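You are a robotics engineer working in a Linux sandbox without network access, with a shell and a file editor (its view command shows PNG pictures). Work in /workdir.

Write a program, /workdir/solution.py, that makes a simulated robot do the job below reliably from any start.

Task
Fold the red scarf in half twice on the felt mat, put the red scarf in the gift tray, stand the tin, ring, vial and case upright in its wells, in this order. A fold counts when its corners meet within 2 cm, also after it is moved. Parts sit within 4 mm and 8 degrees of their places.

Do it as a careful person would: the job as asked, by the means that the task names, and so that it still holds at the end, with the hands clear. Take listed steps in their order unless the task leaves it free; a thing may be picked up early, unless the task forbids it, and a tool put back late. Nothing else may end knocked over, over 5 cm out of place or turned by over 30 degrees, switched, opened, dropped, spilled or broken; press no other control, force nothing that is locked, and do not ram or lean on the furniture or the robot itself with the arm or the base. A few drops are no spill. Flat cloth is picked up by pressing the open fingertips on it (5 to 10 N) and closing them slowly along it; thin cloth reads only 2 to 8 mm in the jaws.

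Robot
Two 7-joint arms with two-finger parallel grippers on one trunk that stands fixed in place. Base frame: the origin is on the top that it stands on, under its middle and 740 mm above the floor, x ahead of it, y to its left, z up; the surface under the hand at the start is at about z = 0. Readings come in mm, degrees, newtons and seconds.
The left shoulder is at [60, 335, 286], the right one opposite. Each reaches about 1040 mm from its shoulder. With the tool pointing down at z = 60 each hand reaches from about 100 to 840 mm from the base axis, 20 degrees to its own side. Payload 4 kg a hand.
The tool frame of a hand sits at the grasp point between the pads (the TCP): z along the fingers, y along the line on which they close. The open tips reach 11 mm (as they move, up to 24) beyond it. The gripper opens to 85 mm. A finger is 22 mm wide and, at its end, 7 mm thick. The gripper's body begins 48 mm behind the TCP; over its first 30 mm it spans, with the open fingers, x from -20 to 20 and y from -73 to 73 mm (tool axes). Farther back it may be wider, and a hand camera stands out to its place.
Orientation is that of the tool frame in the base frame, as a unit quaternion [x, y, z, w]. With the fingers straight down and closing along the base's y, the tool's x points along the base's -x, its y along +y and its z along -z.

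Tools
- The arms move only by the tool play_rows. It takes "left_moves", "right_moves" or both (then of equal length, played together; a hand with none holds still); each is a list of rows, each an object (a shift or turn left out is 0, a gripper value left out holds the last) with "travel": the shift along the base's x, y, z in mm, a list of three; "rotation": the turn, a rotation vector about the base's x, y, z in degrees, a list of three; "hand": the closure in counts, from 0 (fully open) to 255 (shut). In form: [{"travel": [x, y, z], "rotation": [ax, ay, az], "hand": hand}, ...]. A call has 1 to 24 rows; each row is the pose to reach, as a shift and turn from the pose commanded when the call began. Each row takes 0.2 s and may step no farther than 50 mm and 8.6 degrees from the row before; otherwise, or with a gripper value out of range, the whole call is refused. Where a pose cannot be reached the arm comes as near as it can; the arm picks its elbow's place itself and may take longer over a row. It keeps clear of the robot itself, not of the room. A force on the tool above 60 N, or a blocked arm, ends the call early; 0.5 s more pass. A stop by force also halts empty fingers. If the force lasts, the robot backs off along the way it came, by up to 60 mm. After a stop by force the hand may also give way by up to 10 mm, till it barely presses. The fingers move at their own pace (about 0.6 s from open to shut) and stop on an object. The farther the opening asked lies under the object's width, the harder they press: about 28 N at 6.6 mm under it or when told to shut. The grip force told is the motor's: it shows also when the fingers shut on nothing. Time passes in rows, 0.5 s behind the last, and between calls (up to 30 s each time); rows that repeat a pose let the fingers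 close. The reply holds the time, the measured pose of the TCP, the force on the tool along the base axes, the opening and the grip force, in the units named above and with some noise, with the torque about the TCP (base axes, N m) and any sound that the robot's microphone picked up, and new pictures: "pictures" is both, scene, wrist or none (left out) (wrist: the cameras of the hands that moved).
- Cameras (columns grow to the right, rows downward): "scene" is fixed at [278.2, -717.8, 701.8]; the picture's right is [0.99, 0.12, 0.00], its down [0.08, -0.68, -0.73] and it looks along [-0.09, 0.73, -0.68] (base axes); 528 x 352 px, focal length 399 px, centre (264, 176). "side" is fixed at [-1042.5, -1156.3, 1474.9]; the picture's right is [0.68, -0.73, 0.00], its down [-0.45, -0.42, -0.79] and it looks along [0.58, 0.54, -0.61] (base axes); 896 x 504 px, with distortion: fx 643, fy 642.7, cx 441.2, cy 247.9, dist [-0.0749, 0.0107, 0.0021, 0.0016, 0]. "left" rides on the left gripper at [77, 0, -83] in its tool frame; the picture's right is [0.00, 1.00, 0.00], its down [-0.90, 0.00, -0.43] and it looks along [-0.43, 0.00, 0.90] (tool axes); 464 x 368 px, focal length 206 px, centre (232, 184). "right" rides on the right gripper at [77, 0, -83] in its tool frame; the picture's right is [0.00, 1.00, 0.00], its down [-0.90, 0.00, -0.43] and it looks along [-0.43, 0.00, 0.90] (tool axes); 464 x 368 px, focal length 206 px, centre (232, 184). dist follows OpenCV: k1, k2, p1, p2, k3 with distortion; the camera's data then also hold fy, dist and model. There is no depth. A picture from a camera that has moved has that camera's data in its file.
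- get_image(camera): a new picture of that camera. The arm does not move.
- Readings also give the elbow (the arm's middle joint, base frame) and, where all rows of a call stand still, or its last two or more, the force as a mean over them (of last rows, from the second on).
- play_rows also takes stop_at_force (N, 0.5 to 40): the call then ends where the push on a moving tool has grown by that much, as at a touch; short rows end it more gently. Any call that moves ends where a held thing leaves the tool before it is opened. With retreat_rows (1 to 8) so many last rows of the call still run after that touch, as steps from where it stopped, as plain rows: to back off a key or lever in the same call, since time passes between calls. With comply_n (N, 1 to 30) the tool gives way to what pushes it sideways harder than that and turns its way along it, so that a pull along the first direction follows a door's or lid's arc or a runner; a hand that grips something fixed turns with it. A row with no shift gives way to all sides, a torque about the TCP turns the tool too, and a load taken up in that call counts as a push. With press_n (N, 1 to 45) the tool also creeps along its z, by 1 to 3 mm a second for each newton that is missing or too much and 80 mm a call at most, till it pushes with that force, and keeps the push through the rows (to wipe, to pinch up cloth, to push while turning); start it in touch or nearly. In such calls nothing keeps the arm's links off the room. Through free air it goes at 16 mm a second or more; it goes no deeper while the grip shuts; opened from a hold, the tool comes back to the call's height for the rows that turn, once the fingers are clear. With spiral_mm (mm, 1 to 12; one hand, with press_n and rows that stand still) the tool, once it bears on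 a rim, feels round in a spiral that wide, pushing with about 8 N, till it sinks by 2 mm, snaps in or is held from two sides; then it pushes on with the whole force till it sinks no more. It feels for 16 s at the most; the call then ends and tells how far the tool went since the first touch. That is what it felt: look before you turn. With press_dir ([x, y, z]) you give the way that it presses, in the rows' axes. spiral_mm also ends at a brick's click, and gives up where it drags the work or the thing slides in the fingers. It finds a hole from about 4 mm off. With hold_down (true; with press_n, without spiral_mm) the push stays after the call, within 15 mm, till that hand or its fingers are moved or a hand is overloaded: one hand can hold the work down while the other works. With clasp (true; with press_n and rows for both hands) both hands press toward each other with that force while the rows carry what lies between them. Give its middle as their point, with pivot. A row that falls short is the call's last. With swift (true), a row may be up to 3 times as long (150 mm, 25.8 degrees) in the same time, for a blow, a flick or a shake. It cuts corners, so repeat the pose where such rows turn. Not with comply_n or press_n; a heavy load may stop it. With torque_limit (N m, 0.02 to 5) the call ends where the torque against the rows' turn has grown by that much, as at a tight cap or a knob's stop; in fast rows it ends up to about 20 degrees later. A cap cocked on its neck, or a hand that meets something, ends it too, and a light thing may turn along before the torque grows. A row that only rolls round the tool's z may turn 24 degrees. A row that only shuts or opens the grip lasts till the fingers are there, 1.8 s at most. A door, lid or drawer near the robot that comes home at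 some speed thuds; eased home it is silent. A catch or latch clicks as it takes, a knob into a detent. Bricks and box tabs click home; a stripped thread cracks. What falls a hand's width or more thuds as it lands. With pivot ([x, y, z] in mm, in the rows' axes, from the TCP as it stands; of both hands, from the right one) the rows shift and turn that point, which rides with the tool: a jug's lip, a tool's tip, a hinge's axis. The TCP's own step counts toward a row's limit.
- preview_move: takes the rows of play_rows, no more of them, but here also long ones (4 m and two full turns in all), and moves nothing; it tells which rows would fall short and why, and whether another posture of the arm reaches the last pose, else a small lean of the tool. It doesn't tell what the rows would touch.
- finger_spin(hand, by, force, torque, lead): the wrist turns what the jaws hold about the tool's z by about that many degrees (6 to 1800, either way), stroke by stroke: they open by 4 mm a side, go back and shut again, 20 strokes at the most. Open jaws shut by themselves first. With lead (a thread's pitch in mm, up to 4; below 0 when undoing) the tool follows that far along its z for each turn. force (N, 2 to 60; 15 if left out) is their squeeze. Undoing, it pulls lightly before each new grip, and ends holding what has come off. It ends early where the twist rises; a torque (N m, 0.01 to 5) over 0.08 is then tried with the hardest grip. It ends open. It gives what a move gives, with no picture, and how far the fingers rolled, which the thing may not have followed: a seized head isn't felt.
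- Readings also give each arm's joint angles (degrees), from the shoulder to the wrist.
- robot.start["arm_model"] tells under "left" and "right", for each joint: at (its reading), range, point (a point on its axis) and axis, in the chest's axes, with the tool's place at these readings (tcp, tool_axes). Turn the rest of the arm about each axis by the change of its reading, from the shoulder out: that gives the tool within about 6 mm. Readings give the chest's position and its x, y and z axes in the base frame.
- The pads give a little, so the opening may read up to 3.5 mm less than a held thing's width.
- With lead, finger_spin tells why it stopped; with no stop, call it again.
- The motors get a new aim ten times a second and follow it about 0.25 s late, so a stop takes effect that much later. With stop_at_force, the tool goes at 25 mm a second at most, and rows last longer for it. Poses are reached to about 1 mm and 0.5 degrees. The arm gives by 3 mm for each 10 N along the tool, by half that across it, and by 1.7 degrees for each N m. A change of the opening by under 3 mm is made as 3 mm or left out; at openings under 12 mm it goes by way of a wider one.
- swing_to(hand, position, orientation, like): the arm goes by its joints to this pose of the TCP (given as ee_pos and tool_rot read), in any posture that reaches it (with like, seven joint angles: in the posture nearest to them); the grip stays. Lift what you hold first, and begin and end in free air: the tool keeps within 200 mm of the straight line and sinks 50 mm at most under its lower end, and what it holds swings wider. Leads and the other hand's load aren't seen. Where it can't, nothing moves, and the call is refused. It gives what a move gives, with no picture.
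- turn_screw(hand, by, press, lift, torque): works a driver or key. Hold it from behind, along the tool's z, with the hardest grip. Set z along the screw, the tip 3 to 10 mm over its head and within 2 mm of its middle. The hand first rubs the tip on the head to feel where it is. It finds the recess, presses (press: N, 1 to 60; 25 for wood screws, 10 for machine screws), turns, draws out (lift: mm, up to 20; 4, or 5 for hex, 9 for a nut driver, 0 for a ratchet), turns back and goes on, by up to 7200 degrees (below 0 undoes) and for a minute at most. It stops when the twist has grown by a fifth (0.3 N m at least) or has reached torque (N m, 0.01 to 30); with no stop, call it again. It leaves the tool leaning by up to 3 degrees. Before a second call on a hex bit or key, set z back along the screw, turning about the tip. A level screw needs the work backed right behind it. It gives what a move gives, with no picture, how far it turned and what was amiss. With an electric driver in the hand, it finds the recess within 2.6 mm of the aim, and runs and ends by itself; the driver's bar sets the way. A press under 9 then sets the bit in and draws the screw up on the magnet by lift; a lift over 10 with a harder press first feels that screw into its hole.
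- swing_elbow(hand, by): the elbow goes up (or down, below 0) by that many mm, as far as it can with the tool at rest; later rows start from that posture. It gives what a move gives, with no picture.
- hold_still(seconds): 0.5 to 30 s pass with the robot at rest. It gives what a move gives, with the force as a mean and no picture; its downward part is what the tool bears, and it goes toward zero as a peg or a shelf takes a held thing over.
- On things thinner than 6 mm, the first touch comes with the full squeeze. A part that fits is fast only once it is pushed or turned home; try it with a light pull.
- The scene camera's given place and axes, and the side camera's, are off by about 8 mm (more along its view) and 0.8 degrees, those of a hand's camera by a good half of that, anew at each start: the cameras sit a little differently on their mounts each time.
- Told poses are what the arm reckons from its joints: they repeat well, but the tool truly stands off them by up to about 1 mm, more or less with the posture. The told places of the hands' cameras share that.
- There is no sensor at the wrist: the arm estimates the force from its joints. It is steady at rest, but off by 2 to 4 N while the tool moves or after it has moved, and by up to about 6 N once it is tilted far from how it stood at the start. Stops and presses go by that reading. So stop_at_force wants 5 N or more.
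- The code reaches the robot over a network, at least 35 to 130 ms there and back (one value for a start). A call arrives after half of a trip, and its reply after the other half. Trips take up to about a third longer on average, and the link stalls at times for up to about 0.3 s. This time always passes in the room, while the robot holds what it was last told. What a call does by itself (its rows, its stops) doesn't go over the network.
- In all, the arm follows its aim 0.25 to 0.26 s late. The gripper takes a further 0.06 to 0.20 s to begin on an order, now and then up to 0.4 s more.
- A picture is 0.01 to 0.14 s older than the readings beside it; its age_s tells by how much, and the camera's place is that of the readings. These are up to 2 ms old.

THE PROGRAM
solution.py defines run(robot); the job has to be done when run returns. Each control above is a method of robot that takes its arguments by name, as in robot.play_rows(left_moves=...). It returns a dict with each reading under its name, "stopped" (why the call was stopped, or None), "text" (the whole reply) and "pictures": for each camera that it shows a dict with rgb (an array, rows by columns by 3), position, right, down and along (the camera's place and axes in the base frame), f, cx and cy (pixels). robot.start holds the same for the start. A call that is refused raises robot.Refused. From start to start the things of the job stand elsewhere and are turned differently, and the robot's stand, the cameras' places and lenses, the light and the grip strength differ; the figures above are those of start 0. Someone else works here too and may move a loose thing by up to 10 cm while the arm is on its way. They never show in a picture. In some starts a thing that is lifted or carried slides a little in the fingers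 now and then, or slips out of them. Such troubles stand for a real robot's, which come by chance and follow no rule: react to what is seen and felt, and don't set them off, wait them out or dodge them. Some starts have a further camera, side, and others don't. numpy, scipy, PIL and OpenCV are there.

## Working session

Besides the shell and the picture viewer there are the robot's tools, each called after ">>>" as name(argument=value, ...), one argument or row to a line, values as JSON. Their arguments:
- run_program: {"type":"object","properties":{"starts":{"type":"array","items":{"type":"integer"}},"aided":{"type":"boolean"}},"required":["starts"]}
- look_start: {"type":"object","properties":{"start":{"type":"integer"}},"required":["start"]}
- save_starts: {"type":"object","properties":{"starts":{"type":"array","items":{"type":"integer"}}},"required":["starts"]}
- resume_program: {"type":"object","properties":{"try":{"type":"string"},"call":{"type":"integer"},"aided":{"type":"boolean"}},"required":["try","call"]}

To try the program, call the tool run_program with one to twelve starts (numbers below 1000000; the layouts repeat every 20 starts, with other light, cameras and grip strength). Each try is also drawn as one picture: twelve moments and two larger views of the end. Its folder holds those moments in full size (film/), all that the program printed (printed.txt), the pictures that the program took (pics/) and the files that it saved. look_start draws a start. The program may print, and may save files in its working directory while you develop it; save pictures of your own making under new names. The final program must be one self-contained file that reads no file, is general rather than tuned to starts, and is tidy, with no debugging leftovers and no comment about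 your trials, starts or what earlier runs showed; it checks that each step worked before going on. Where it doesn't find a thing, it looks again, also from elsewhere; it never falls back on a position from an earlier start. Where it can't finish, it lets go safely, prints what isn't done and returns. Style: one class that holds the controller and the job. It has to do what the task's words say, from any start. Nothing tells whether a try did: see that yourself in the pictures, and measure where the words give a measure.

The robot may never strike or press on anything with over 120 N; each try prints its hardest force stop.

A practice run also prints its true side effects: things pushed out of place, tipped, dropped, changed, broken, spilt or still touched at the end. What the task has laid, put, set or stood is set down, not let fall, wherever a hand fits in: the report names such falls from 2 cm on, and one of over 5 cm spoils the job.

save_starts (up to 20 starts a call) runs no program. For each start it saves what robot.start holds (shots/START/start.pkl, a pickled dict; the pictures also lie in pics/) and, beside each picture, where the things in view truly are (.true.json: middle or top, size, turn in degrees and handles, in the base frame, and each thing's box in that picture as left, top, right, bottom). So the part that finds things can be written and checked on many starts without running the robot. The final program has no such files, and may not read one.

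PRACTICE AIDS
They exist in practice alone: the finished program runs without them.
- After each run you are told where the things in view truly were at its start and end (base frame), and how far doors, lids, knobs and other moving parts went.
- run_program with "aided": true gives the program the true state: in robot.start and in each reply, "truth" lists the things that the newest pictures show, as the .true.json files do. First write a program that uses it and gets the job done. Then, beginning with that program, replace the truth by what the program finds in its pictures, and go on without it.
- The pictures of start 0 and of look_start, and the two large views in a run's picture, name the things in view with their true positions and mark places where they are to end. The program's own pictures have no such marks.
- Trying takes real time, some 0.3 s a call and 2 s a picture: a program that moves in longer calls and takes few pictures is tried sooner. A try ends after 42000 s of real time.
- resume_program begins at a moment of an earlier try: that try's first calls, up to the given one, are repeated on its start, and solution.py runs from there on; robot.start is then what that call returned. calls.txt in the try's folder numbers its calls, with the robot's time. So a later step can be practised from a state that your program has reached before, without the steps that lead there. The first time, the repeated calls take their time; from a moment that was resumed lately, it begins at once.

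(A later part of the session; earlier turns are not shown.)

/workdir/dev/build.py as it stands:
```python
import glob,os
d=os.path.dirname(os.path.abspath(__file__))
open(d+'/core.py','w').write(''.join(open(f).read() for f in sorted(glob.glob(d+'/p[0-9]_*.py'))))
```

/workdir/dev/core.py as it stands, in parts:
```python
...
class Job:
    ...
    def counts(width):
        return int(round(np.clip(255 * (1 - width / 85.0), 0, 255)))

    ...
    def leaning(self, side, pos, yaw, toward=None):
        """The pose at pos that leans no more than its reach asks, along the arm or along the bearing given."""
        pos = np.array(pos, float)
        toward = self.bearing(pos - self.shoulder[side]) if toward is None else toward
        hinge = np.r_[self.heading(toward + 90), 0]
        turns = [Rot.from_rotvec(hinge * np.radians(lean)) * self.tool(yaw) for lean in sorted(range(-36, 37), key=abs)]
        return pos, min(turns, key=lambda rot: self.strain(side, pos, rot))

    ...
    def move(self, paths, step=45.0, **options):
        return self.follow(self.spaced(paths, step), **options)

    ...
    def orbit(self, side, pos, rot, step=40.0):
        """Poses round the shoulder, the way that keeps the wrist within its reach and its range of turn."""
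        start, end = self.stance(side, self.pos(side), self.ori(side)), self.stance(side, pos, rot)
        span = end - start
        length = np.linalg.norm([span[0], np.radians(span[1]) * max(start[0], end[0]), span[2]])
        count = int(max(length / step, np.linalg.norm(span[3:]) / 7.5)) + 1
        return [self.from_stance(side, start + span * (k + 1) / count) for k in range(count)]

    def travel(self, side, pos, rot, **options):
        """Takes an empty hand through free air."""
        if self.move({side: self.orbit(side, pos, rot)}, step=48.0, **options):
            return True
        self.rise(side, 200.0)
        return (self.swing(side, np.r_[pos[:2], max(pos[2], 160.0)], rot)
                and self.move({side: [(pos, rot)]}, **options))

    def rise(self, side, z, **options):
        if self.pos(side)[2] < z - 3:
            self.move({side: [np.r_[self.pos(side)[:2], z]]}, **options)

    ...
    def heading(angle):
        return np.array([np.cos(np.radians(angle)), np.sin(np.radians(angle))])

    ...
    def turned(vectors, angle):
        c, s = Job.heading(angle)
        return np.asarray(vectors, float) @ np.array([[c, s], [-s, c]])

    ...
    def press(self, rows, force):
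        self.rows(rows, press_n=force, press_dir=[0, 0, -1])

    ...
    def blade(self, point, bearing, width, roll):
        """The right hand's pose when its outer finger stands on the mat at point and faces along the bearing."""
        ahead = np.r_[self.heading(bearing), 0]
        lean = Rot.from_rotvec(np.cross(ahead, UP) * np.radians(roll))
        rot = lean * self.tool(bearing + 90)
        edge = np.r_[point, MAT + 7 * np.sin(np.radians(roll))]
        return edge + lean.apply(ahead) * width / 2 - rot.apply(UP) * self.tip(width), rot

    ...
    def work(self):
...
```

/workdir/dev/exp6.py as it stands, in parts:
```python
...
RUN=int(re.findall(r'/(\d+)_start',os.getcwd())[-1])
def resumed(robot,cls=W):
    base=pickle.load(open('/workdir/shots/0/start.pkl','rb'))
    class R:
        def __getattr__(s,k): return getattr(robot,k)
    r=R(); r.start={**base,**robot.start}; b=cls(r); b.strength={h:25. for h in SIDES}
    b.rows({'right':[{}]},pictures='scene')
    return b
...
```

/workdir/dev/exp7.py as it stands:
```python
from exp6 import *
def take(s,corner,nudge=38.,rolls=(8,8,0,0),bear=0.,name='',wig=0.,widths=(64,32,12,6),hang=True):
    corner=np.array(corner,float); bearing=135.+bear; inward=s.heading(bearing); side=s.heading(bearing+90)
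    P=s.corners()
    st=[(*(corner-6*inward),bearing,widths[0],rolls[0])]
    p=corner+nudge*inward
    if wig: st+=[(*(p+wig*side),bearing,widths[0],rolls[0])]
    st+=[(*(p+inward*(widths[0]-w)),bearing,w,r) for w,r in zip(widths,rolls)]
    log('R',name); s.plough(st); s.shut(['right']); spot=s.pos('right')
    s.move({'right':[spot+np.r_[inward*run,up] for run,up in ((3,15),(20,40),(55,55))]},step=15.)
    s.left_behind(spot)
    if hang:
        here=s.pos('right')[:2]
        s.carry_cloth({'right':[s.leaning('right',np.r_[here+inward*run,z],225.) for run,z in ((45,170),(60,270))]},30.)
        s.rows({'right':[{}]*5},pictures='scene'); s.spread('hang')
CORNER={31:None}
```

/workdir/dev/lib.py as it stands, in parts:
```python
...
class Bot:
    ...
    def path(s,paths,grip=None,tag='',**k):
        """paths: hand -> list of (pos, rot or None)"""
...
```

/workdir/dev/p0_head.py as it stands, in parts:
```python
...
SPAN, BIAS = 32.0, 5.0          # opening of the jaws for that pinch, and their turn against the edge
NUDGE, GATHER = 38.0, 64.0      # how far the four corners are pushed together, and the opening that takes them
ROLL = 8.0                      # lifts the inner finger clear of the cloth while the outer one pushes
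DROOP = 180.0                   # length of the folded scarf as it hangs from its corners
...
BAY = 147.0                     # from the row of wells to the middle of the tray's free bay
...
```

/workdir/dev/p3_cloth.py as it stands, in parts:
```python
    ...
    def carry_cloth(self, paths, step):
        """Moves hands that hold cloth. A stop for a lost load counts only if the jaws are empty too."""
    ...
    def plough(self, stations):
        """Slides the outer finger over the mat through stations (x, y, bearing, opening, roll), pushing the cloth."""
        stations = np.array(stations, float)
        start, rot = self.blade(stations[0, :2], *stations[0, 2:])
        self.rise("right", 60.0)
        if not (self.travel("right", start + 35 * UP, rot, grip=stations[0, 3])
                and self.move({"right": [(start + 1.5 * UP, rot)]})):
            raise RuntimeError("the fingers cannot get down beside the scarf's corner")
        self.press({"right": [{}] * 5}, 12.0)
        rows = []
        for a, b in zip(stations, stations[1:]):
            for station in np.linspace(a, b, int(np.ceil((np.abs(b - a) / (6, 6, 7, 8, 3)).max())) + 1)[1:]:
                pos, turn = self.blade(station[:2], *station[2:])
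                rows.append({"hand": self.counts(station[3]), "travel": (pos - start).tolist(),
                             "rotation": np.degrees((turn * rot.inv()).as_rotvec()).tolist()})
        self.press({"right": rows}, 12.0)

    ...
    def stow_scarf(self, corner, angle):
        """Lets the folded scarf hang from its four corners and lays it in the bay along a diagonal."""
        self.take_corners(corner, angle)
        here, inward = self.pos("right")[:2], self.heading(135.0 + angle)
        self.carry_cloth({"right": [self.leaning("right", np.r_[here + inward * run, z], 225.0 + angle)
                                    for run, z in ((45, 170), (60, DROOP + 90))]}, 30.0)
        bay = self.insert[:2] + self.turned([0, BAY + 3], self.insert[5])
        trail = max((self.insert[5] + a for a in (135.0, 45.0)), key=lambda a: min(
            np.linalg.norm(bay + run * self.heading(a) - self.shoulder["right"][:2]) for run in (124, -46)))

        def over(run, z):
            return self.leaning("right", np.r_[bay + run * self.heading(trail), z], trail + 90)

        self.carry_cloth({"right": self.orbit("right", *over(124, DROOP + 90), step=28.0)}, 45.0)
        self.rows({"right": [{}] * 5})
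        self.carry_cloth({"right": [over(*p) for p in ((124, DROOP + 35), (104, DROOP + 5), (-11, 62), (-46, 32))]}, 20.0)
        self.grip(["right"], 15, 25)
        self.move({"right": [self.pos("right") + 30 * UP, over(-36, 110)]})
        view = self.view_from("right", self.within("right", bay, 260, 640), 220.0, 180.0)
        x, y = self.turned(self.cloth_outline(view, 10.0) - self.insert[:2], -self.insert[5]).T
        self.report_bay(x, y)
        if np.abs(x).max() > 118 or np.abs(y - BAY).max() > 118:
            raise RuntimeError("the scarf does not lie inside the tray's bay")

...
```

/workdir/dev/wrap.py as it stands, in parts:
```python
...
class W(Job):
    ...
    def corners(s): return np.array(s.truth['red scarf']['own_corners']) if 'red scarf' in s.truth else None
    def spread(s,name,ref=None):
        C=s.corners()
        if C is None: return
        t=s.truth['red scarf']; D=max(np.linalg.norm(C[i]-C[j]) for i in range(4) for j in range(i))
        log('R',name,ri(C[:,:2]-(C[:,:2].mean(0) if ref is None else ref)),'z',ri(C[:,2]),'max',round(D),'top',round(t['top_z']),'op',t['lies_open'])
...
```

View /tmp/s.png

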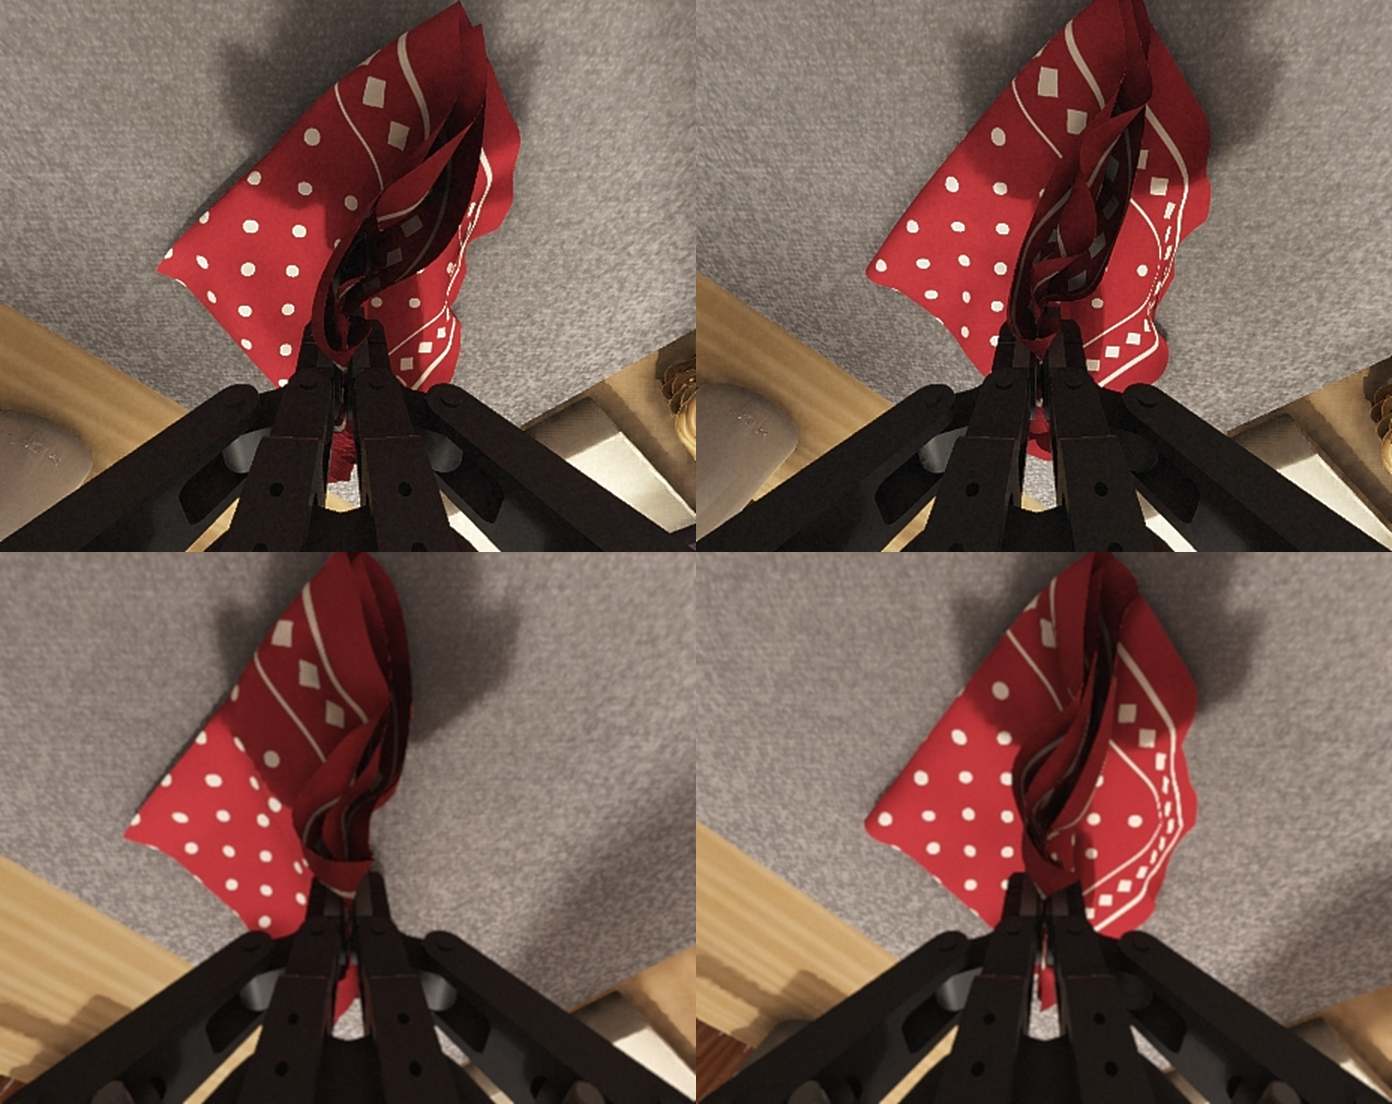

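```bash
cd /workdir; cat > solution.py <<'E'
import sys; sys.path.insert(0,'/workdir/dev')
from exp7 import *
REL={31:(2,13),560:(-2,3)}
V={97:dict(nudge=45,wig=14),98:dict(nudge=45,wig=-14),99:dict(nudge=66),100:dict(nudge=45,rolls=(4,4,4,0))}
def run(robot):
    s=resumed(robot); take(s,s.corners()[0,:2]-REL[START],name=f'{START} {V[RUN]}',**V[RUN])
E
```

```text
(no output)
```

>>> resume_program(
  try="055_start560",
  call=52,
  aided=true,
)

```text
start 560: the program ran to its end; ended at 144 s after 12 calls; force stops 0; side effects: neckerchief is still touched; picture: runs/097_start560/film.png
truly, at the start (base frame, mm): red scarf middle [400.0, 353.0, 3.0], its own corners [[220.0, 533.0, 3.0], [220.0, 173.0, 3.0], [580.0, 173.0, 3.0], [580.0, 533.0, 3.0]], 100% lying open; felt mat top [460.0, 373.0, 3.0], turned 90.0 degrees; gift tray top [292.0, -38.0, 4.0], turned 90.0 degrees; hair pin tin middle [81.0, -224.0, 13.0], turned -163.0 degrees; wooden scarf ring middle [187.0, -309.0, 13.0], turned 4.0 degrees; glitter vial middle [101.0, -143.0, 21.0], turned -26.0 degrees; brooch case middle [392.0, -306.0, 15.0], turned -133.0 degrees; small wicker basket middle [504.0, -79.0, 20.0], turned -91.0 degrees; gift tray middle [292.0, -78.0, 15.0], turned -90.0 degrees; bare hair stick middle [232.0, -447.0, 22.0], turned -90.0 degrees
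truly, at the end (base frame, mm): red scarf middle [313.0, 308.0, 214.0], its own corners [[314.0, 305.0, 249.0], [317.0, 305.0, 245.0], [311.0, 303.0, 249.0], [313.0, 304.0, 249.0]], 9% lying open; felt mat top [460.0, 373.0, 3.0], turned 90.0 degrees; gift tray top [292.0, -38.0, 4.0], turned 90.0 degrees; hair pin tin middle [81.0, -224.0, 13.0], turned -163.0 degrees; wooden scarf ring middle [187.0, -309.0, 13.0], turned 4.0 degrees; glitter vial middle [101.0, -143.0, 21.0], turned -26.0 degrees; brooch case middle [392.0, -306.0, 15.0], turned -133.0 degrees; folded teal t-shirt middle [345.0, 768.0, 31.0], turned -89.0 degrees; folded teal t-shirt middle [355.0, 772.0, 10.0], turned -91.0 degrees
```

>>> resume_program(
  try="055_start560",
  call=52,
  aided=true,
)

```text
start 560: the program ran to its end; ended at 145 s after 13 calls; force stops 0; side effects: neckerchief is still touched; picture: runs/098_start560/film.png
truly, at the start (base frame, mm): red scarf middle [400.0, 353.0, 3.0], its own corners [[220.0, 533.0, 3.0], [220.0, 173.0, 3.0], [580.0, 173.0, 3.0], [580.0, 533.0, 3.0]], 100% lying open; felt mat top [460.0, 373.0, 3.0], turned 90.0 degrees; gift tray top [292.0, -38.0, 4.0], turned 90.0 degrees; hair pin tin middle [81.0, -224.0, 13.0], turned -163.0 degrees; wooden scarf ring middle [187.0, -309.0, 13.0], turned 4.0 degrees; glitter vial middle [101.0, -143.0, 21.0], turned -26.0 degrees; brooch case middle [392.0, -306.0, 15.0], turned -133.0 degrees; small wicker basket middle [504.0, -79.0, 20.0], turned -91.0 degrees; gift tray middle [292.0, -78.0, 15.0], turned -90.0 degrees; bare hair stick middle [232.0, -447.0, 22.0], turned -90.0 degrees
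truly, at the end (base frame, mm): red scarf middle [313.0, 315.0, 184.0], its own corners [[309.0, 300.0, 250.0], [401.0, 301.0, 71.0], [309.0, 300.0, 247.0], [311.0, 302.0, 248.0]], 16% lying open; felt mat top [460.0, 373.0, 3.0], turned 90.0 degrees; gift tray top [292.0, -38.0, 4.0], turned 90.0 degrees; hair pin tin middle [81.0, -224.0, 13.0], turned -163.0 degrees; wooden scarf ring middle [187.0, -309.0, 13.0], turned 4.0 degrees; glitter vial middle [101.0, -143.0, 21.0], turned -26.0 degrees; brooch case middle [392.0, -306.0, 15.0], turned -133.0 degrees; folded teal t-shirt middle [345.0, 768.0, 31.0], turned -89.0 degrees; folded teal t-shirt middle [355.0, 772.0, 10.0], turned -91.0 degrees
```

>>> resume_program(
  try="055_start560",
  call=52,
  aided=true,
)

```text
start 560: the program ran to its end; ended at 143 s after 11 calls; force stops 0; side effects: neckerchief is still touched; picture: runs/099_start560/film.png
truly, at the start (base frame, mm): red scarf middle [400.0, 353.0, 3.0], its own corners [[220.0, 533.0, 3.0], [220.0, 173.0, 3.0], [580.0, 173.0, 3.0], [580.0, 533.0, 3.0]], 100% lying open; felt mat top [460.0, 373.0, 3.0], turned 90.0 degrees; gift tray top [292.0, -38.0, 4.0], turned 90.0 degrees; hair pin tin middle [81.0, -224.0, 13.0], turned -163.0 degrees; wooden scarf ring middle [187.0, -309.0, 13.0], turned 4.0 degrees; glitter vial middle [101.0, -143.0, 21.0], turned -26.0 degrees; brooch case middle [392.0, -306.0, 15.0], turned -133.0 degrees; small wicker basket middle [504.0, -79.0, 20.0], turned -91.0 degrees; gift tray middle [292.0, -78.0, 15.0], turned -90.0 degrees; bare hair stick middle [232.0, -447.0, 22.0], turned -90.0 degrees
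truly, at the end (base frame, mm): red scarf middle [308.0, 319.0, 203.0], its own corners [[297.0, 317.0, 250.0], [382.0, 286.0, 120.0], [295.0, 315.0, 251.0], [297.0, 318.0, 251.0]], 16% lying open; felt mat top [460.0, 373.0, 3.0], turned 90.0 degrees; gift tray top [292.0, -38.0, 4.0], turned 90.0 degrees; hair pin tin middle [81.0, -224.0, 13.0], turned -163.0 degrees; wooden scarf ring middle [187.0, -309.0, 13.0], turned 4.0 degrees; glitter vial middle [101.0, -143.0, 21.0], turned -26.0 degrees; brooch case middle [392.0, -306.0, 15.0], turned -133.0 degrees; folded teal t-shirt middle [345.0, 768.0, 31.0], turned -89.0 degrees; folded teal t-shirt middle [355.0, 772.0, 10.0], turned -91.0 degrees
```

>>> resume_program(
  try="055_start560",
  call=52,
  aided=true,
)

```text
start 560: the program ran to its end; ended at 143 s after 12 calls; force stops 0; side effects: neckerchief is still touched; picture: runs/100_start560/film.png
truly, at the start (base frame, mm): red scarf middle [400.0, 353.0, 3.0], its own corners [[220.0, 533.0, 3.0], [220.0, 173.0, 3.0], [580.0, 173.0, 3.0], [580.0, 533.0, 3.0]], 100% lying open; felt mat top [460.0, 373.0, 3.0], turned 90.0 degrees; gift tray top [292.0, -38.0, 4.0], turned 90.0 degrees; hair pin tin middle [81.0, -224.0, 13.0], turned -163.0 degrees; wooden scarf ring middle [187.0, -309.0, 13.0], turned 4.0 degrees; glitter vial middle [101.0, -143.0, 21.0], turned -26.0 degrees; brooch case middle [392.0, -306.0, 15.0], turned -133.0 degrees; small wicker basket middle [504.0, -79.0, 20.0], turned -91.0 degrees; gift tray middle [292.0, -78.0, 15.0], turned -90.0 degrees; bare hair stick middle [232.0, -447.0, 22.0], turned -90.0 degrees
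truly, at the end (base frame, mm): red scarf middle [312.0, 305.0, 210.0], its own corners [[312.0, 303.0, 247.0], [314.0, 306.0, 246.0], [309.0, 301.0, 247.0], [312.0, 303.0, 246.0]], 11% lying open; felt mat top [460.0, 373.0, 3.0], turned 90.0 degrees; gift tray top [292.0, -38.0, 4.0], turned 90.0 degrees; hair pin tin middle [81.0, -224.0, 13.0], turned -163.0 degrees; wooden scarf ring middle [187.0, -309.0, 13.0], turned 4.0 degrees; glitter vial middle [101.0, -143.0, 21.0], turned -26.0 degrees; brooch case middle [392.0, -306.0, 15.0], turned -133.0 degrees; folded teal t-shirt middle [345.0, 768.0, 31.0], turned -89.0 degrees; folded teal t-shirt middle [355.0, 772.0, 10.0], turned -91.0 degrees
```

```bash
cd /workdir; for r in 097 098 099 100; do for f in runs/${r}_start*/log.txt; do grep '^R' $f; done; done
```

```text
R 560 {'nudge': 45, 'wig': 14}
R plough [[6,2],[10,2],[4,0],[5,1]] z [8,3,8,8] max 8 top 52 op 0.19
R lifted 0 w2.4 [[0,2],[3,0],[-3,-2],[-1,0]] z [58,53,58,57] max 8 top 101 op 0.13
R hang [[0,1],[3,1],[-3,-1],[-1,0]] z [249,245,249,249] max 7 top 290 op 0.09
R 560 {'nudge': 45, 'wig': -14}
R plough [[2,-1],[6,-4],[1,-1],[3,0]] z [9,3,7,7] max 8 top 41 op 0.21
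R lifted 1 w2.0 [[-14,12],[43,-40],[-15,12],[-13,14]] z [61,3,58,58] max 97 top 92 op 0.23
R hang [[-24,-1],[68,1],[-24,-1],[-22,1]] z [250,71,247,248] max 201 top 281 op 0.16
R 560 {'nudge': 66}
R plough [[3,1],[7,2],[2,-1],[4,1]] z [9,4,9,9] max 8 top 50 op 0.18
R lifted 1 w2.4 [[-12,11],[38,-32],[-14,10],[-12,12]] z [56,3,57,56] max 87 top 97 op 0.2
R hang [[-21,8],[65,-23],[-23,6],[-21,9]] z [250,120,251,251] max 160 top 293 op 0.16
R 560 {'nudge': 45, 'rolls': (4, 4, 4, 0)}
R plough [[4,2],[6,4],[2,0],[4,2]] z [6,5,6,5] max 6 top 46 op 0.19
R lifted 0 w2.4 [[0,0],[2,3],[-2,-2],[0,0]] z [55,53,54,54] max 6 top 95 op 0.15
R hang [[0,0],[2,3],[-3,-2],[0,0]] z [247,246,247,246] max 7 top 285 op 0.11
```

```bash
cd /workdir; cat > solution.py <<'E'
import sys; sys.path.insert(0,'/workdir/dev')
from exp7 import *
REL={31:(2,13),560:(-2,3)}
V={101:dict(nudge=32,rolls=(4,4,4,0)),102:dict(nudge=32,rolls=(4,4,4,0)),103:dict(nudge=45,rolls=(4,4,4,0)),104:dict(nudge=45,rolls=(4,8,8,0))}
def run(robot):
    s=resumed(robot); take(s,s.corners()[0,:2]-REL[START],name=f'{START} {V[RUN]}',**V[RUN])
E
```

```text
(no output)
```

>>> resume_program(
  try="055_start560",
  call=52,
  aided=true,
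)

```text
start 560: the program ran to its end; ended at 141 s after 11 calls; force stops 0; side effects: neckerchief is still touched; picture: runs/101_start560/film.png
truly, at the start (base frame, mm): red scarf middle [400.0, 353.0, 3.0], its own corners [[220.0, 533.0, 3.0], [220.0, 173.0, 3.0], [580.0, 173.0, 3.0], [580.0, 533.0, 3.0]], 100% lying open; felt mat top [460.0, 373.0, 3.0], turned 90.0 degrees; gift tray top [292.0, -38.0, 4.0], turned 90.0 degrees; hair pin tin middle [81.0, -224.0, 13.0], turned -163.0 degrees; wooden scarf ring middle [187.0, -309.0, 13.0], turned 4.0 degrees; glitter vial middle [101.0, -143.0, 21.0], turned -26.0 degrees; brooch case middle [392.0, -306.0, 15.0], turned -133.0 degrees; small wicker basket middle [504.0, -79.0, 20.0], turned -91.0 degrees; gift tray middle [292.0, -78.0, 15.0], turned -90.0 degrees; bare hair stick middle [232.0, -447.0, 22.0], turned -90.0 degrees
truly, at the end (base frame, mm): red scarf middle [327.0, 296.0, 182.0], its own corners [[320.0, 293.0, 249.0], [408.0, 231.0, 82.0], [320.0, 293.0, 247.0], [320.0, 293.0, 247.0]], 15% lying open; felt mat top [460.0, 373.0, 3.0], turned 90.0 degrees; gift tray top [292.0, -38.0, 4.0], turned 90.0 degrees; hair pin tin middle [81.0, -224.0, 13.0], turned -163.0 degrees; wooden scarf ring middle [187.0, -309.0, 13.0], turned 4.0 degrees; glitter vial middle [101.0, -143.0, 21.0], turned -26.0 degrees; brooch case middle [392.0, -306.0, 15.0], turned -133.0 degrees; folded teal t-shirt middle [345.0, 768.0, 31.0], turned -89.0 degrees; folded teal t-shirt middle [355.0, 772.0, 10.0], turned -91.0 degrees
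```

>>> resume_program(
  try="057_start31",
  call=52,
  aided=true,
)

```text
start 31: the program ran to its end; ended at 127 s after 10 calls; force stops 0; side effects: neckerchief is still touched; picture: runs/102_start31/film.png
truly, at the start (base frame, mm): red scarf middle [400.0, 53.0, 3.0], its own corners [[220.0, 233.0, 3.0], [220.0, -127.0, 3.0], [580.0, -127.0, 3.0], [580.0, 233.0, 3.0]], 100% lying open; felt mat top [460.0, 73.0, 3.0], turned 90.0 degrees; gift tray top [292.0, -337.0, 4.0], turned 90.0 degrees; hair pin tin middle [389.0, -616.0, 13.0], turned -72.0 degrees; wooden scarf ring middle [167.0, -580.0, 13.0], turned 93.0 degrees; glitter vial middle [100.0, -637.0, 21.0], turned 35.0 degrees; brooch case middle [513.0, -626.0, 15.0], turned 39.0 degrees; bare hair stick middle [232.0, -746.0, 22.0], turned -90.0 degrees; bare hair stick middle [232.0, -784.0, 22.0], turned -90.0 degrees; stick rest middle [210.0, -785.0, 11.0], turned -90.0 degrees; bare hair stick middle [232.0, -822.0, 22.0], turned -90.0 degrees; spacer bead middle [160.0, -930.0, 8.0], turned -90.0 degrees; pearl bead middle [210.0, -930.0, 11.0], turned -90.0 degrees; pearl bead middle [260.0, -930.0, 11.0], turned -90.0 degrees
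truly, at the end (base frame, mm): red scarf middle [329.0, 60.0, 180.0], its own corners [[330.0, 64.0, 246.0], [415.0, 15.0, 71.0], [328.0, 63.0, 246.0], [311.0, 41.0, 245.0]], 16% lying open; felt mat top [460.0, 73.0, 3.0], turned 90.0 degrees; gift tray top [292.0, -337.0, 4.0], turned 90.0 degrees; hair pin tin middle [389.0, -616.0, 13.0], turned -72.0 degrees; wooden scarf ring middle [167.0, -580.0, 13.0], turned 93.0 degrees; glitter vial middle [100.0, -637.0, 21.0], turned 35.0 degrees; brooch case middle [513.0, -626.0, 15.0], turned 39.0 degrees; folded teal t-shirt middle [345.0, 468.0, 31.0], turned -89.0 degrees; folded teal t-shirt middle [355.0, 472.0, 10.0], turned -91.0 degrees
```

>>> resume_program(
  try="057_start31",
  call=52,
  aided=true,
)

```text
start 31: the program ran to its end; ended at 127 s after 10 calls; force stops 0; side effects: neckerchief is still touched; picture: runs/103_start31/film.png
truly, at the start (base frame, mm): red scarf middle [400.0, 53.0, 3.0], its own corners [[220.0, 233.0, 3.0], [220.0, -127.0, 3.0], [580.0, -127.0, 3.0], [580.0, 233.0, 3.0]], 100% lying open; felt mat top [460.0, 73.0, 3.0], turned 90.0 degrees; gift tray top [292.0, -337.0, 4.0], turned 90.0 degrees; hair pin tin middle [389.0, -616.0, 13.0], turned -72.0 degrees; wooden scarf ring middle [167.0, -580.0, 13.0], turned 93.0 degrees; glitter vial middle [100.0, -637.0, 21.0], turned 35.0 degrees; brooch case middle [513.0, -626.0, 15.0], turned 39.0 degrees; bare hair stick middle [232.0, -746.0, 22.0], turned -90.0 degrees; bare hair stick middle [232.0, -784.0, 22.0], turned -90.0 degrees; stick rest middle [210.0, -785.0, 11.0], turned -90.0 degrees; bare hair stick middle [232.0, -822.0, 22.0], turned -90.0 degrees; spacer bead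 middle [160.0, -930.0, 8.0], turned -90.0 degrees; pearl bead middle [210.0, -930.0, 11.0], turned -90.0 degrees; pearl bead middle [260.0, -930.0, 11.0], turned -90.0 degrees
truly, at the end (base frame, mm): red scarf middle [316.0, 70.0, 209.0], its own corners [[322.0, 74.0, 247.0], [323.0, 67.0, 244.0], [321.0, 73.0, 247.0], [301.0, 51.0, 248.0]], 9% lying open; felt mat top [460.0, 73.0, 3.0], turned 90.0 degrees; gift tray top [292.0, -337.0, 4.0], turned 90.0 degrees; hair pin tin middle [389.0, -616.0, 13.0], turned -72.0 degrees; wooden scarf ring middle [167.0, -580.0, 13.0], turned 93.0 degrees; glitter vial middle [100.0, -637.0, 21.0], turned 35.0 degrees; brooch case middle [513.0, -626.0, 15.0], turned 39.0 degrees; folded teal t-shirt middle [345.0, 468.0, 31.0], turned -89.0 degrees; folded teal t-shirt middle [355.0, 472.0, 10.0], turned -91.0 degrees
```

>>> resume_program(
  try="055_start560",
  call=52,
  aided=true,
)

```text
start 560: the program ran to its end; ended at 137 s after 10 calls; force stops 0; side effects: neckerchief is still touched; picture: runs/104_start560/film.png
truly, at the start (base frame, mm): red scarf middle [400.0, 353.0, 3.0], its own corners [[220.0, 533.0, 3.0], [220.0, 173.0, 3.0], [580.0, 173.0, 3.0], [580.0, 533.0, 3.0]], 100% lying open; felt mat top [460.0, 373.0, 3.0], turned 90.0 degrees; gift tray top [292.0, -38.0, 4.0], turned 90.0 degrees; hair pin tin middle [81.0, -224.0, 13.0], turned -163.0 degrees; wooden scarf ring middle [187.0, -309.0, 13.0], turned 4.0 degrees; glitter vial middle [101.0, -143.0, 21.0], turned -26.0 degrees; brooch case middle [392.0, -306.0, 15.0], turned -133.0 degrees; small wicker basket middle [504.0, -79.0, 20.0], turned -91.0 degrees; gift tray middle [292.0, -78.0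, 15.0], turned -90.0 degrees; bare hair stick middle [232.0, -447.0, 22.0], turned -90.0 degrees
truly, at the end (base frame, mm): red scarf middle [321.0, 302.0, 196.0], its own corners [[313.0, 303.0, 249.0], [397.0, 258.0, 112.0], [311.0, 302.0, 246.0], [313.0, 303.0, 249.0]], 17% lying open; felt mat top [460.0, 373.0, 3.0], turned 90.0 degrees; gift tray top [292.0, -38.0, 4.0], turned 90.0 degrees; hair pin tin middle [81.0, -224.0, 13.0], turned -163.0 degrees; wooden scarf ring middle [187.0, -309.0, 13.0], turned 4.0 degrees; glitter vial middle [101.0, -143.0, 21.0], turned -26.0 degrees; brooch case middle [392.0, -306.0, 15.0], turned -133.0 degrees; folded teal t-shirt middle [345.0, 768.0, 31.0], turned -89.0 degrees; folded teal t-shirt middle [355.0, 772.0, 10.0], turned -91.0 degrees
```

```bash
cd /workdir; for r in 101 102 103 104; do for f in runs/${r}_start*/log.txt; do grep '^R' $f; done; done
```

```text
R 560 {'nudge': 32, 'rolls': (4, 4, 4, 0)}
R plough [[4,1],[11,-2],[3,1],[3,1]] z [7,3,5,5] max 9 top 38 op 0.21
R lifted 1 w2.4 [[-15,14],[47,-39],[-16,13],[-15,13]] z [54,3,52,52] max 96 top 84 op 0.21
R hang [[-22,16],[66,-46],[-22,16],[-22,16]] z [249,82,247,247] max 199 top 279 op 0.15
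R 31 {'nudge': 32, 'rolls': (4, 4, 4, 0)}
R plough [[8,9],[10,0],[6,7],[-11,-15]] z [5,4,5,4] max 31 top 36 op 0.21
R lifted 1 w1.9 [[-8,20],[44,-36],[-10,18],[-27,-2]] z [52,4,53,52] max 92 top 84 op 0.22
R hang [[-16,18],[69,-31],[-18,17],[-35,-5]] z [246,71,246,245] max 204 top 277 op 0.16
R 31 {'nudge': 45, 'rolls': (4, 4, 4, 0)}
R plough [[11,7],[11,1],[10,6],[-11,-16]] z [5,3,6,6] max 32 top 48 op 0.2
R lifted 0 w2.4 [[6,7],[6,1],[4,7],[-16,-15]] z [53,50,53,54] max 30 top 93 op 0.14
R hang [[5,8],[6,1],[4,7],[-16,-15]] z [247,244,247,248] max 31 top 286 op 0.09
R 560 {'nudge': 45, 'rolls': (4, 8, 8, 0)}
R plough [[3,4],[7,2],[1,2],[3,4]] z [8,4,4,7] max 6 top 48 op 0.19
R lifted 1 w2.4 [[-13,12],[41,-36],[-15,10],[-13,12]] z [52,5,49,51] max 86 top 91 op 0.21
R hang [[-20,12],[64,-34],[-22,10],[-20,12]] z [249,112,246,249] max 167 top 291 op 0.17
```

```bash
cd /workdir; cat >> dev/exp7.py <<'E'
class F(W):
    steps=((6,6,7,8,3),)*9; force=12.
    def plough(self, stations):
        stations = np.array(stations, float)
        start, rot = self.blade(stations[0, :2], *stations[0, 2:])
        self.rise("right", 60.0)
        self.travel("right", start + 35 * UP, rot, grip=stations[0, 3]); self.move({"right": [(start + 1.5 * UP, rot)]})
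        self.press({"right": [{}] * 5}, self.force)
        rows = []
        for a, b, st in zip(stations, stations[1:], self.steps):
            for station in np.linspace(a, b, int(np.ceil((np.abs(b - a) / st).max())) + 1)[1:]:
                pos, turn = self.blade(station[:2], *station[2:])
                rows.append({"hand": self.counts(station[3]), "travel": (pos - start).tolist(),
                             "rotation": np.degrees((turn * rot.inv()).as_rotvec()).tolist()})
        self.press({"right": rows}, self.force); self.spread('plough',np.array(stations[-1][:2]))
E
cat > solution.py <<'E'
import sys; sys.path.insert(0,'/workdir/dev')
from exp7 import *
REL={31:(2,13),560:(-2,3)}
S=(6,6,7,8,3); Q=(30,30,7,8,3); G=(30,30,7,16,4)
V={105:(Q,S,S,S),106:(Q,S,S,S),107:(Q,G,G,S),108:(Q,G,G,S)}
def run(robot):
    s=resumed(robot,F); s.steps=V[RUN]; take(s,s.corners()[0,:2]-REL[START],name=f'{START} {V[RUN]}',nudge=32,rolls=(4,4,4,0),hang=False)
E
```

```text
(no output)
```

>>> resume_program(
  try="055_start560",
  call=52,
  aided=true,
)

```text
start 560: the program ran to its end; ended at 131 s after 8 calls; force stops 0; side effects: neckerchief is still touched; picture: runs/105_start560/film.png
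truly, at the start (base frame, mm): red scarf middle [400.0, 353.0, 3.0], its own corners [[220.0, 533.0, 3.0], [220.0, 173.0, 3.0], [580.0, 173.0, 3.0], [580.0, 533.0, 3.0]], 100% lying open; felt mat top [460.0, 373.0, 3.0], turned 90.0 degrees; gift tray top [292.0, -38.0, 4.0], turned 90.0 degrees; hair pin tin middle [81.0, -224.0, 13.0], turned -163.0 degrees; wooden scarf ring middle [187.0, -309.0, 13.0], turned 4.0 degrees; glitter vial middle [101.0, -143.0, 21.0], turned -26.0 degrees; brooch case middle [392.0, -306.0, 15.0], turned -133.0 degrees; small wicker basket middle [504.0, -79.0, 20.0], turned -91.0 degrees; gift tray middle [292.0, -78.0, 15.0], turned -90.0 degrees; bare hair stick middle [232.0, -447.0, 22.0], turned -90.0 degrees
truly, at the end (base frame, mm): red scarf middle [358.0, 256.0, 22.0], its own corners [[363.0, 250.0, 51.0], [412.0, 205.0, 7.0], [360.0, 247.0, 50.0], [362.0, 249.0, 52.0]], 21% lying open; felt mat top [460.0, 373.0, 3.0], turned 90.0 degrees; gift tray top [292.0, -38.0, 4.0], turned 90.0 degrees; hair pin tin middle [81.0, -224.0, 13.0], turned -163.0 degrees; wooden scarf ring middle [187.0, -309.0, 13.0], turned 4.0 degrees; glitter vial middle [101.0, -143.0, 21.0], turned -26.0 degrees; brooch case middle [392.0, -306.0, 15.0], turned -133.0 degrees; small wicker basket middle [504.0, -79.0, 20.0], turned -91.0 degrees; gift tray middle [292.0, -78.0, 15.0], turned -90.0 degrees; folded teal t-shirt middle [345.0, 768.0, 31.0], turned -89.0 degrees; folded teal t-shirt middle [355.0, 772.0, 10.0], turned -91.0 degrees
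```

>>> resume_program(
  try="057_start31",
  call=52,
  aided=true,
)

```text
start 31: the program ran to its end; ended at 122 s after 8 calls; force stops 0; side effects: neckerchief is still touched; picture: runs/106_start31/film.png
truly, at the start (base frame, mm): red scarf middle [400.0, 53.0, 3.0], its own corners [[220.0, 233.0, 3.0], [220.0, -127.0, 3.0], [580.0, -127.0, 3.0], [580.0, 233.0, 3.0]], 100% lying open; felt mat top [460.0, 73.0, 3.0], turned 90.0 degrees; gift tray top [292.0, -337.0, 4.0], turned 90.0 degrees; hair pin tin middle [389.0, -616.0, 13.0], turned -72.0 degrees; wooden scarf ring middle [167.0, -580.0, 13.0], turned 93.0 degrees; glitter vial middle [100.0, -637.0, 21.0], turned 35.0 degrees; brooch case middle [513.0, -626.0, 15.0], turned 39.0 degrees; bare hair stick middle [232.0, -746.0, 22.0], turned -90.0 degrees; bare hair stick middle [232.0, -784.0, 22.0], turned -90.0 degrees; stick rest middle [210.0, -785.0, 11.0], turned -90.0 degrees; bare hair stick middle [232.0, -822.0, 22.0], turned -90.0 degrees; spacer bead middle [160.0, -930.0, 8.0], turned -90.0 degrees; pearl bead middle [210.0, -930.0, 11.0], turned -90.0 degrees; pearl bead middle [260.0, -930.0, 11.0], turned -90.0 degrees
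truly, at the end (base frame, mm): red scarf middle [359.0, 28.0, 27.0], its own corners [[372.0, 22.0, 53.0], [376.0, 15.0, 48.0], [371.0, 21.0, 52.0], [352.0, 0.0, 54.0]], 16% lying open; felt mat top [460.0, 73.0, 3.0], turned 90.0 degrees; gift tray top [292.0, -337.0, 4.0], turned 90.0 degrees; hair pin tin middle [389.0, -616.0, 13.0], turned -72.0 degrees; wooden scarf ring middle [167.0, -580.0, 13.0], turned 93.0 degrees; glitter vial middle [100.0, -637.0, 21.0], turned 35.0 degrees; brooch case middle [513.0, -626.0, 15.0], turned 39.0 degrees; folded teal t-shirt middle [345.0, 468.0, 31.0], turned -89.0 degrees; folded teal t-shirt middle [355.0, 472.0, 10.0], turned -91.0 degrees; gift tray middle [292.0, -377.0, 15.0], turned -90.0 degrees; small wicker basket middle [522.0, -391.0, 20.0], turned -99.0 degrees
```

>>> resume_program(
  try="055_start560",
  call=52,
  aided=true,
)

```text
start 560: the program ran to its end; ended at 131 s after 8 calls; force stops 0; side effects: neckerchief is still touched; picture: runs/107_start560/film.png
truly, at the start (base frame, mm): red scarf middle [400.0, 353.0, 3.0], its own corners [[220.0, 533.0, 3.0], [220.0, 173.0, 3.0], [580.0, 173.0, 3.0], [580.0, 533.0, 3.0]], 100% lying open; felt mat top [460.0, 373.0, 3.0], turned 90.0 degrees; gift tray top [292.0, -38.0, 4.0], turned 90.0 degrees; hair pin tin middle [81.0, -224.0, 13.0], turned -163.0 degrees; wooden scarf ring middle [187.0, -309.0, 13.0], turned 4.0 degrees; glitter vial middle [101.0, -143.0, 21.0], turned -26.0 degrees; brooch case middle [392.0, -306.0, 15.0], turned -133.0 degrees; small wicker basket middle [504.0, -79.0, 20.0], turned -91.0 degrees; gift tray middle [292.0, -78.0, 15.0], turned -90.0 degrees; bare hair stick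 middle [232.0, -447.0, 22.0], turned -90.0 degrees
truly, at the end (base frame, mm): red scarf middle [349.0, 266.0, 29.0], its own corners [[362.0, 250.0, 51.0], [364.0, 249.0, 48.0], [360.0, 248.0, 50.0], [362.0, 249.0, 49.0]], 16% lying open; felt mat top [460.0, 373.0, 3.0], turned 90.0 degrees; gift tray top [292.0, -38.0, 4.0], turned 90.0 degrees; hair pin tin middle [81.0, -224.0, 13.0], turned -163.0 degrees; wooden scarf ring middle [187.0, -309.0, 13.0], turned 4.0 degrees; glitter vial middle [101.0, -143.0, 21.0], turned -26.0 degrees; brooch case middle [392.0, -306.0, 15.0], turned -133.0 degrees; small wicker basket middle [504.0, -79.0, 20.0], turned -91.0 degrees; gift tray middle [292.0, -78.0, 15.0], turned -90.0 degrees; folded teal t-shirt middle [345.0, 768.0, 31.0], turned -89.0 degrees; folded teal t-shirt middle [355.0, 772.0, 10.0], turned -91.0 degrees
```

>>> resume_program(
  try="057_start31",
  call=52,
  aided=true,
)

```text
start 31: the program ran to its end; ended at 121 s after 8 calls; force stops 0; side effects: neckerchief is still touched; picture: runs/108_start31/film.png
truly, at the start (base frame, mm): red scarf middle [400.0, 53.0, 3.0], its own corners [[220.0, 233.0, 3.0], [220.0, -127.0, 3.0], [580.0, -127.0, 3.0], [580.0, 233.0, 3.0]], 100% lying open; felt mat top [460.0, 73.0, 3.0], turned 90.0 degrees; gift tray top [292.0, -337.0, 4.0], turned 90.0 degrees; hair pin tin middle [389.0, -616.0, 13.0], turned -72.0 degrees; wooden scarf ring middle [167.0, -580.0, 13.0], turned 93.0 degrees; glitter vial middle [100.0, -637.0, 21.0], turned 35.0 degrees; brooch case middle [513.0, -626.0, 15.0], turned 39.0 degrees; bare hair stick middle [232.0, -746.0, 22.0], turned -90.0 degrees; bare hair stick middle [232.0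, -784.0, 22.0], turned -90.0 degrees; stick rest middle [210.0, -785.0, 11.0], turned -90.0 degrees; bare hair stick middle [232.0, -822.0, 22.0], turned -90.0 degrees; spacer bead middle [160.0, -930.0, 8.0], turned -90.0 degrees; pearl bead middle [210.0, -930.0, 11.0], turned -90.0 degrees; pearl bead middle [260.0, -930.0, 11.0], turned -90.0 degrees
truly, at the end (base frame, mm): red scarf middle [359.0, 29.0, 27.0], its own corners [[374.0, 23.0, 53.0], [371.0, 20.0, 51.0], [372.0, 22.0, 52.0], [352.0, 0.0, 50.0]], 16% lying open; felt mat top [460.0, 73.0, 3.0], turned 90.0 degrees; gift tray top [292.0, -337.0, 4.0], turned 90.0 degrees; hair pin tin middle [389.0, -616.0, 13.0], turned -72.0 degrees; wooden scarf ring middle [167.0, -580.0, 13.0], turned 93.0 degrees; glitter vial middle [100.0, -637.0, 21.0], turned 35.0 degrees; brooch case middle [513.0, -626.0, 15.0], turned 39.0 degrees; folded teal t-shirt middle [345.0, 468.0, 31.0], turned -89.0 degrees; folded teal t-shirt middle [355.0, 472.0, 10.0], turned -91.0 degrees; gift tray middle [292.0, -377.0, 15.0], turned -90.0 degrees; small wicker basket middle [522.0, -391.0, 20.0], turned -99.0 degrees
```

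```bash
cd /workdir; for r in 105 106 107 108; do for f in runs/${r}_start*/log.txt; do grep '^R' $f; done; done
```

```text
R 560 ((30, 30, 7, 8, 3), (6, 6, 7, 8, 3), (6, 6, 7, 8, 3), (6, 6, 7, 8, 3))
R plough [[4,3],[9,2],[1,0],[4,2]] z [7,4,5,7] max 8 top 36 op 0.21
R lifted 1 w2.4 [[-11,12],[38,-33],[-14,9],[-12,11]] z [51,7,50,52] max 80 top 81 op 0.21
R 31 ((30, 30, 7, 8, 3), (6, 6, 7, 8, 3), (6, 6, 7, 8, 3), (6, 6, 7, 8, 3))
R plough [[9,7],[10,3],[8,6],[-11,-15]] z [5,3,5,7] max 30 top 37 op 0.21
R lifted 0 w2.4 [[4,8],[8,0],[3,6],[-16,-14]] z [53,48,52,54] max 30 top 85 op 0.16
R 560 ((30, 30, 7, 8, 3), (30, 30, 7, 16, 4), (30, 30, 7, 16, 4), (6, 6, 7, 8, 3))
R plough [[3,4],[4,3],[1,2],[2,3]] z [7,4,5,5] max 3 top 35 op 0.21
R lifted 0 w2.4 [[0,1],[2,0],[-2,-1],[0,0]] z [51,48,50,49] max 5 top 79 op 0.16
R 31 ((30, 30, 7, 8, 3), (30, 30, 7, 16, 4), (30, 30, 7, 16, 4), (6, 6, 7, 8, 3))
R plough [[8,12],[5,9],[6,10],[-14,-11]] z [7,5,6,4] max 32 top 41 op 0.22
R lifted 0 w2.4 [[7,7],[4,4],[5,6],[-15,-16]] z [53,51,52,50] max 32 top 86 op 0.16
```

```bash
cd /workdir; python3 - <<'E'
p='dev/p0_head.py'; s=open(p).read()
s=s.replace("NUDGE, GATHER = 38.0, 64.0","NUDGE, GATHER = 44.0, 64.0").replace("ROLL = 8.0 ","ROLL = 5.0 ")
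open(p,'w').write(s)
p='dev/p3_cloth.py'; s=open(p).read()
s=s.replace("(np.abs(b - a) / (6, 6, 7, 8, 3))","(np.abs(b - a) / (20, 20, 7, 16, 4))")
old=s[s.index("        bay = self.insert[:2] + self.turned([0, BAY + 3]"):s.index("        self.carry_cloth({\"right\": self.orbit(")]
new='''        bay = self.insert[:2] + self.turned([0, BAY + 3], self.insert[5])
        trail = max((self.insert[5] + a for a in (135.0, 45.0)), key=lambda a: min(
            np.linalg.norm(bay + run * self.heading(a) - self.shoulder["right"][:2]) for run in (124, -46)))
        bay += self.turned([12 * self.heading(trail - self.insert[5])[0], 0], self.insert[5])

        def over(run, z):
            return self.leaning("right", np.r_[bay + run * self.heading(trail), z], trail + 90)

'''
s=s.replace(old,new)
open(p,'w').write(s)
E
python3 dev/build.py; cat > solution.py <<'E'
import sys; sys.path.insert(0,'/workdir/dev')
from wrap import *
def run(robot): W(robot).work()
E
python3 -c "import sys; sys.path.insert(0,'dev'); import core"
```

```text
(no output)
```

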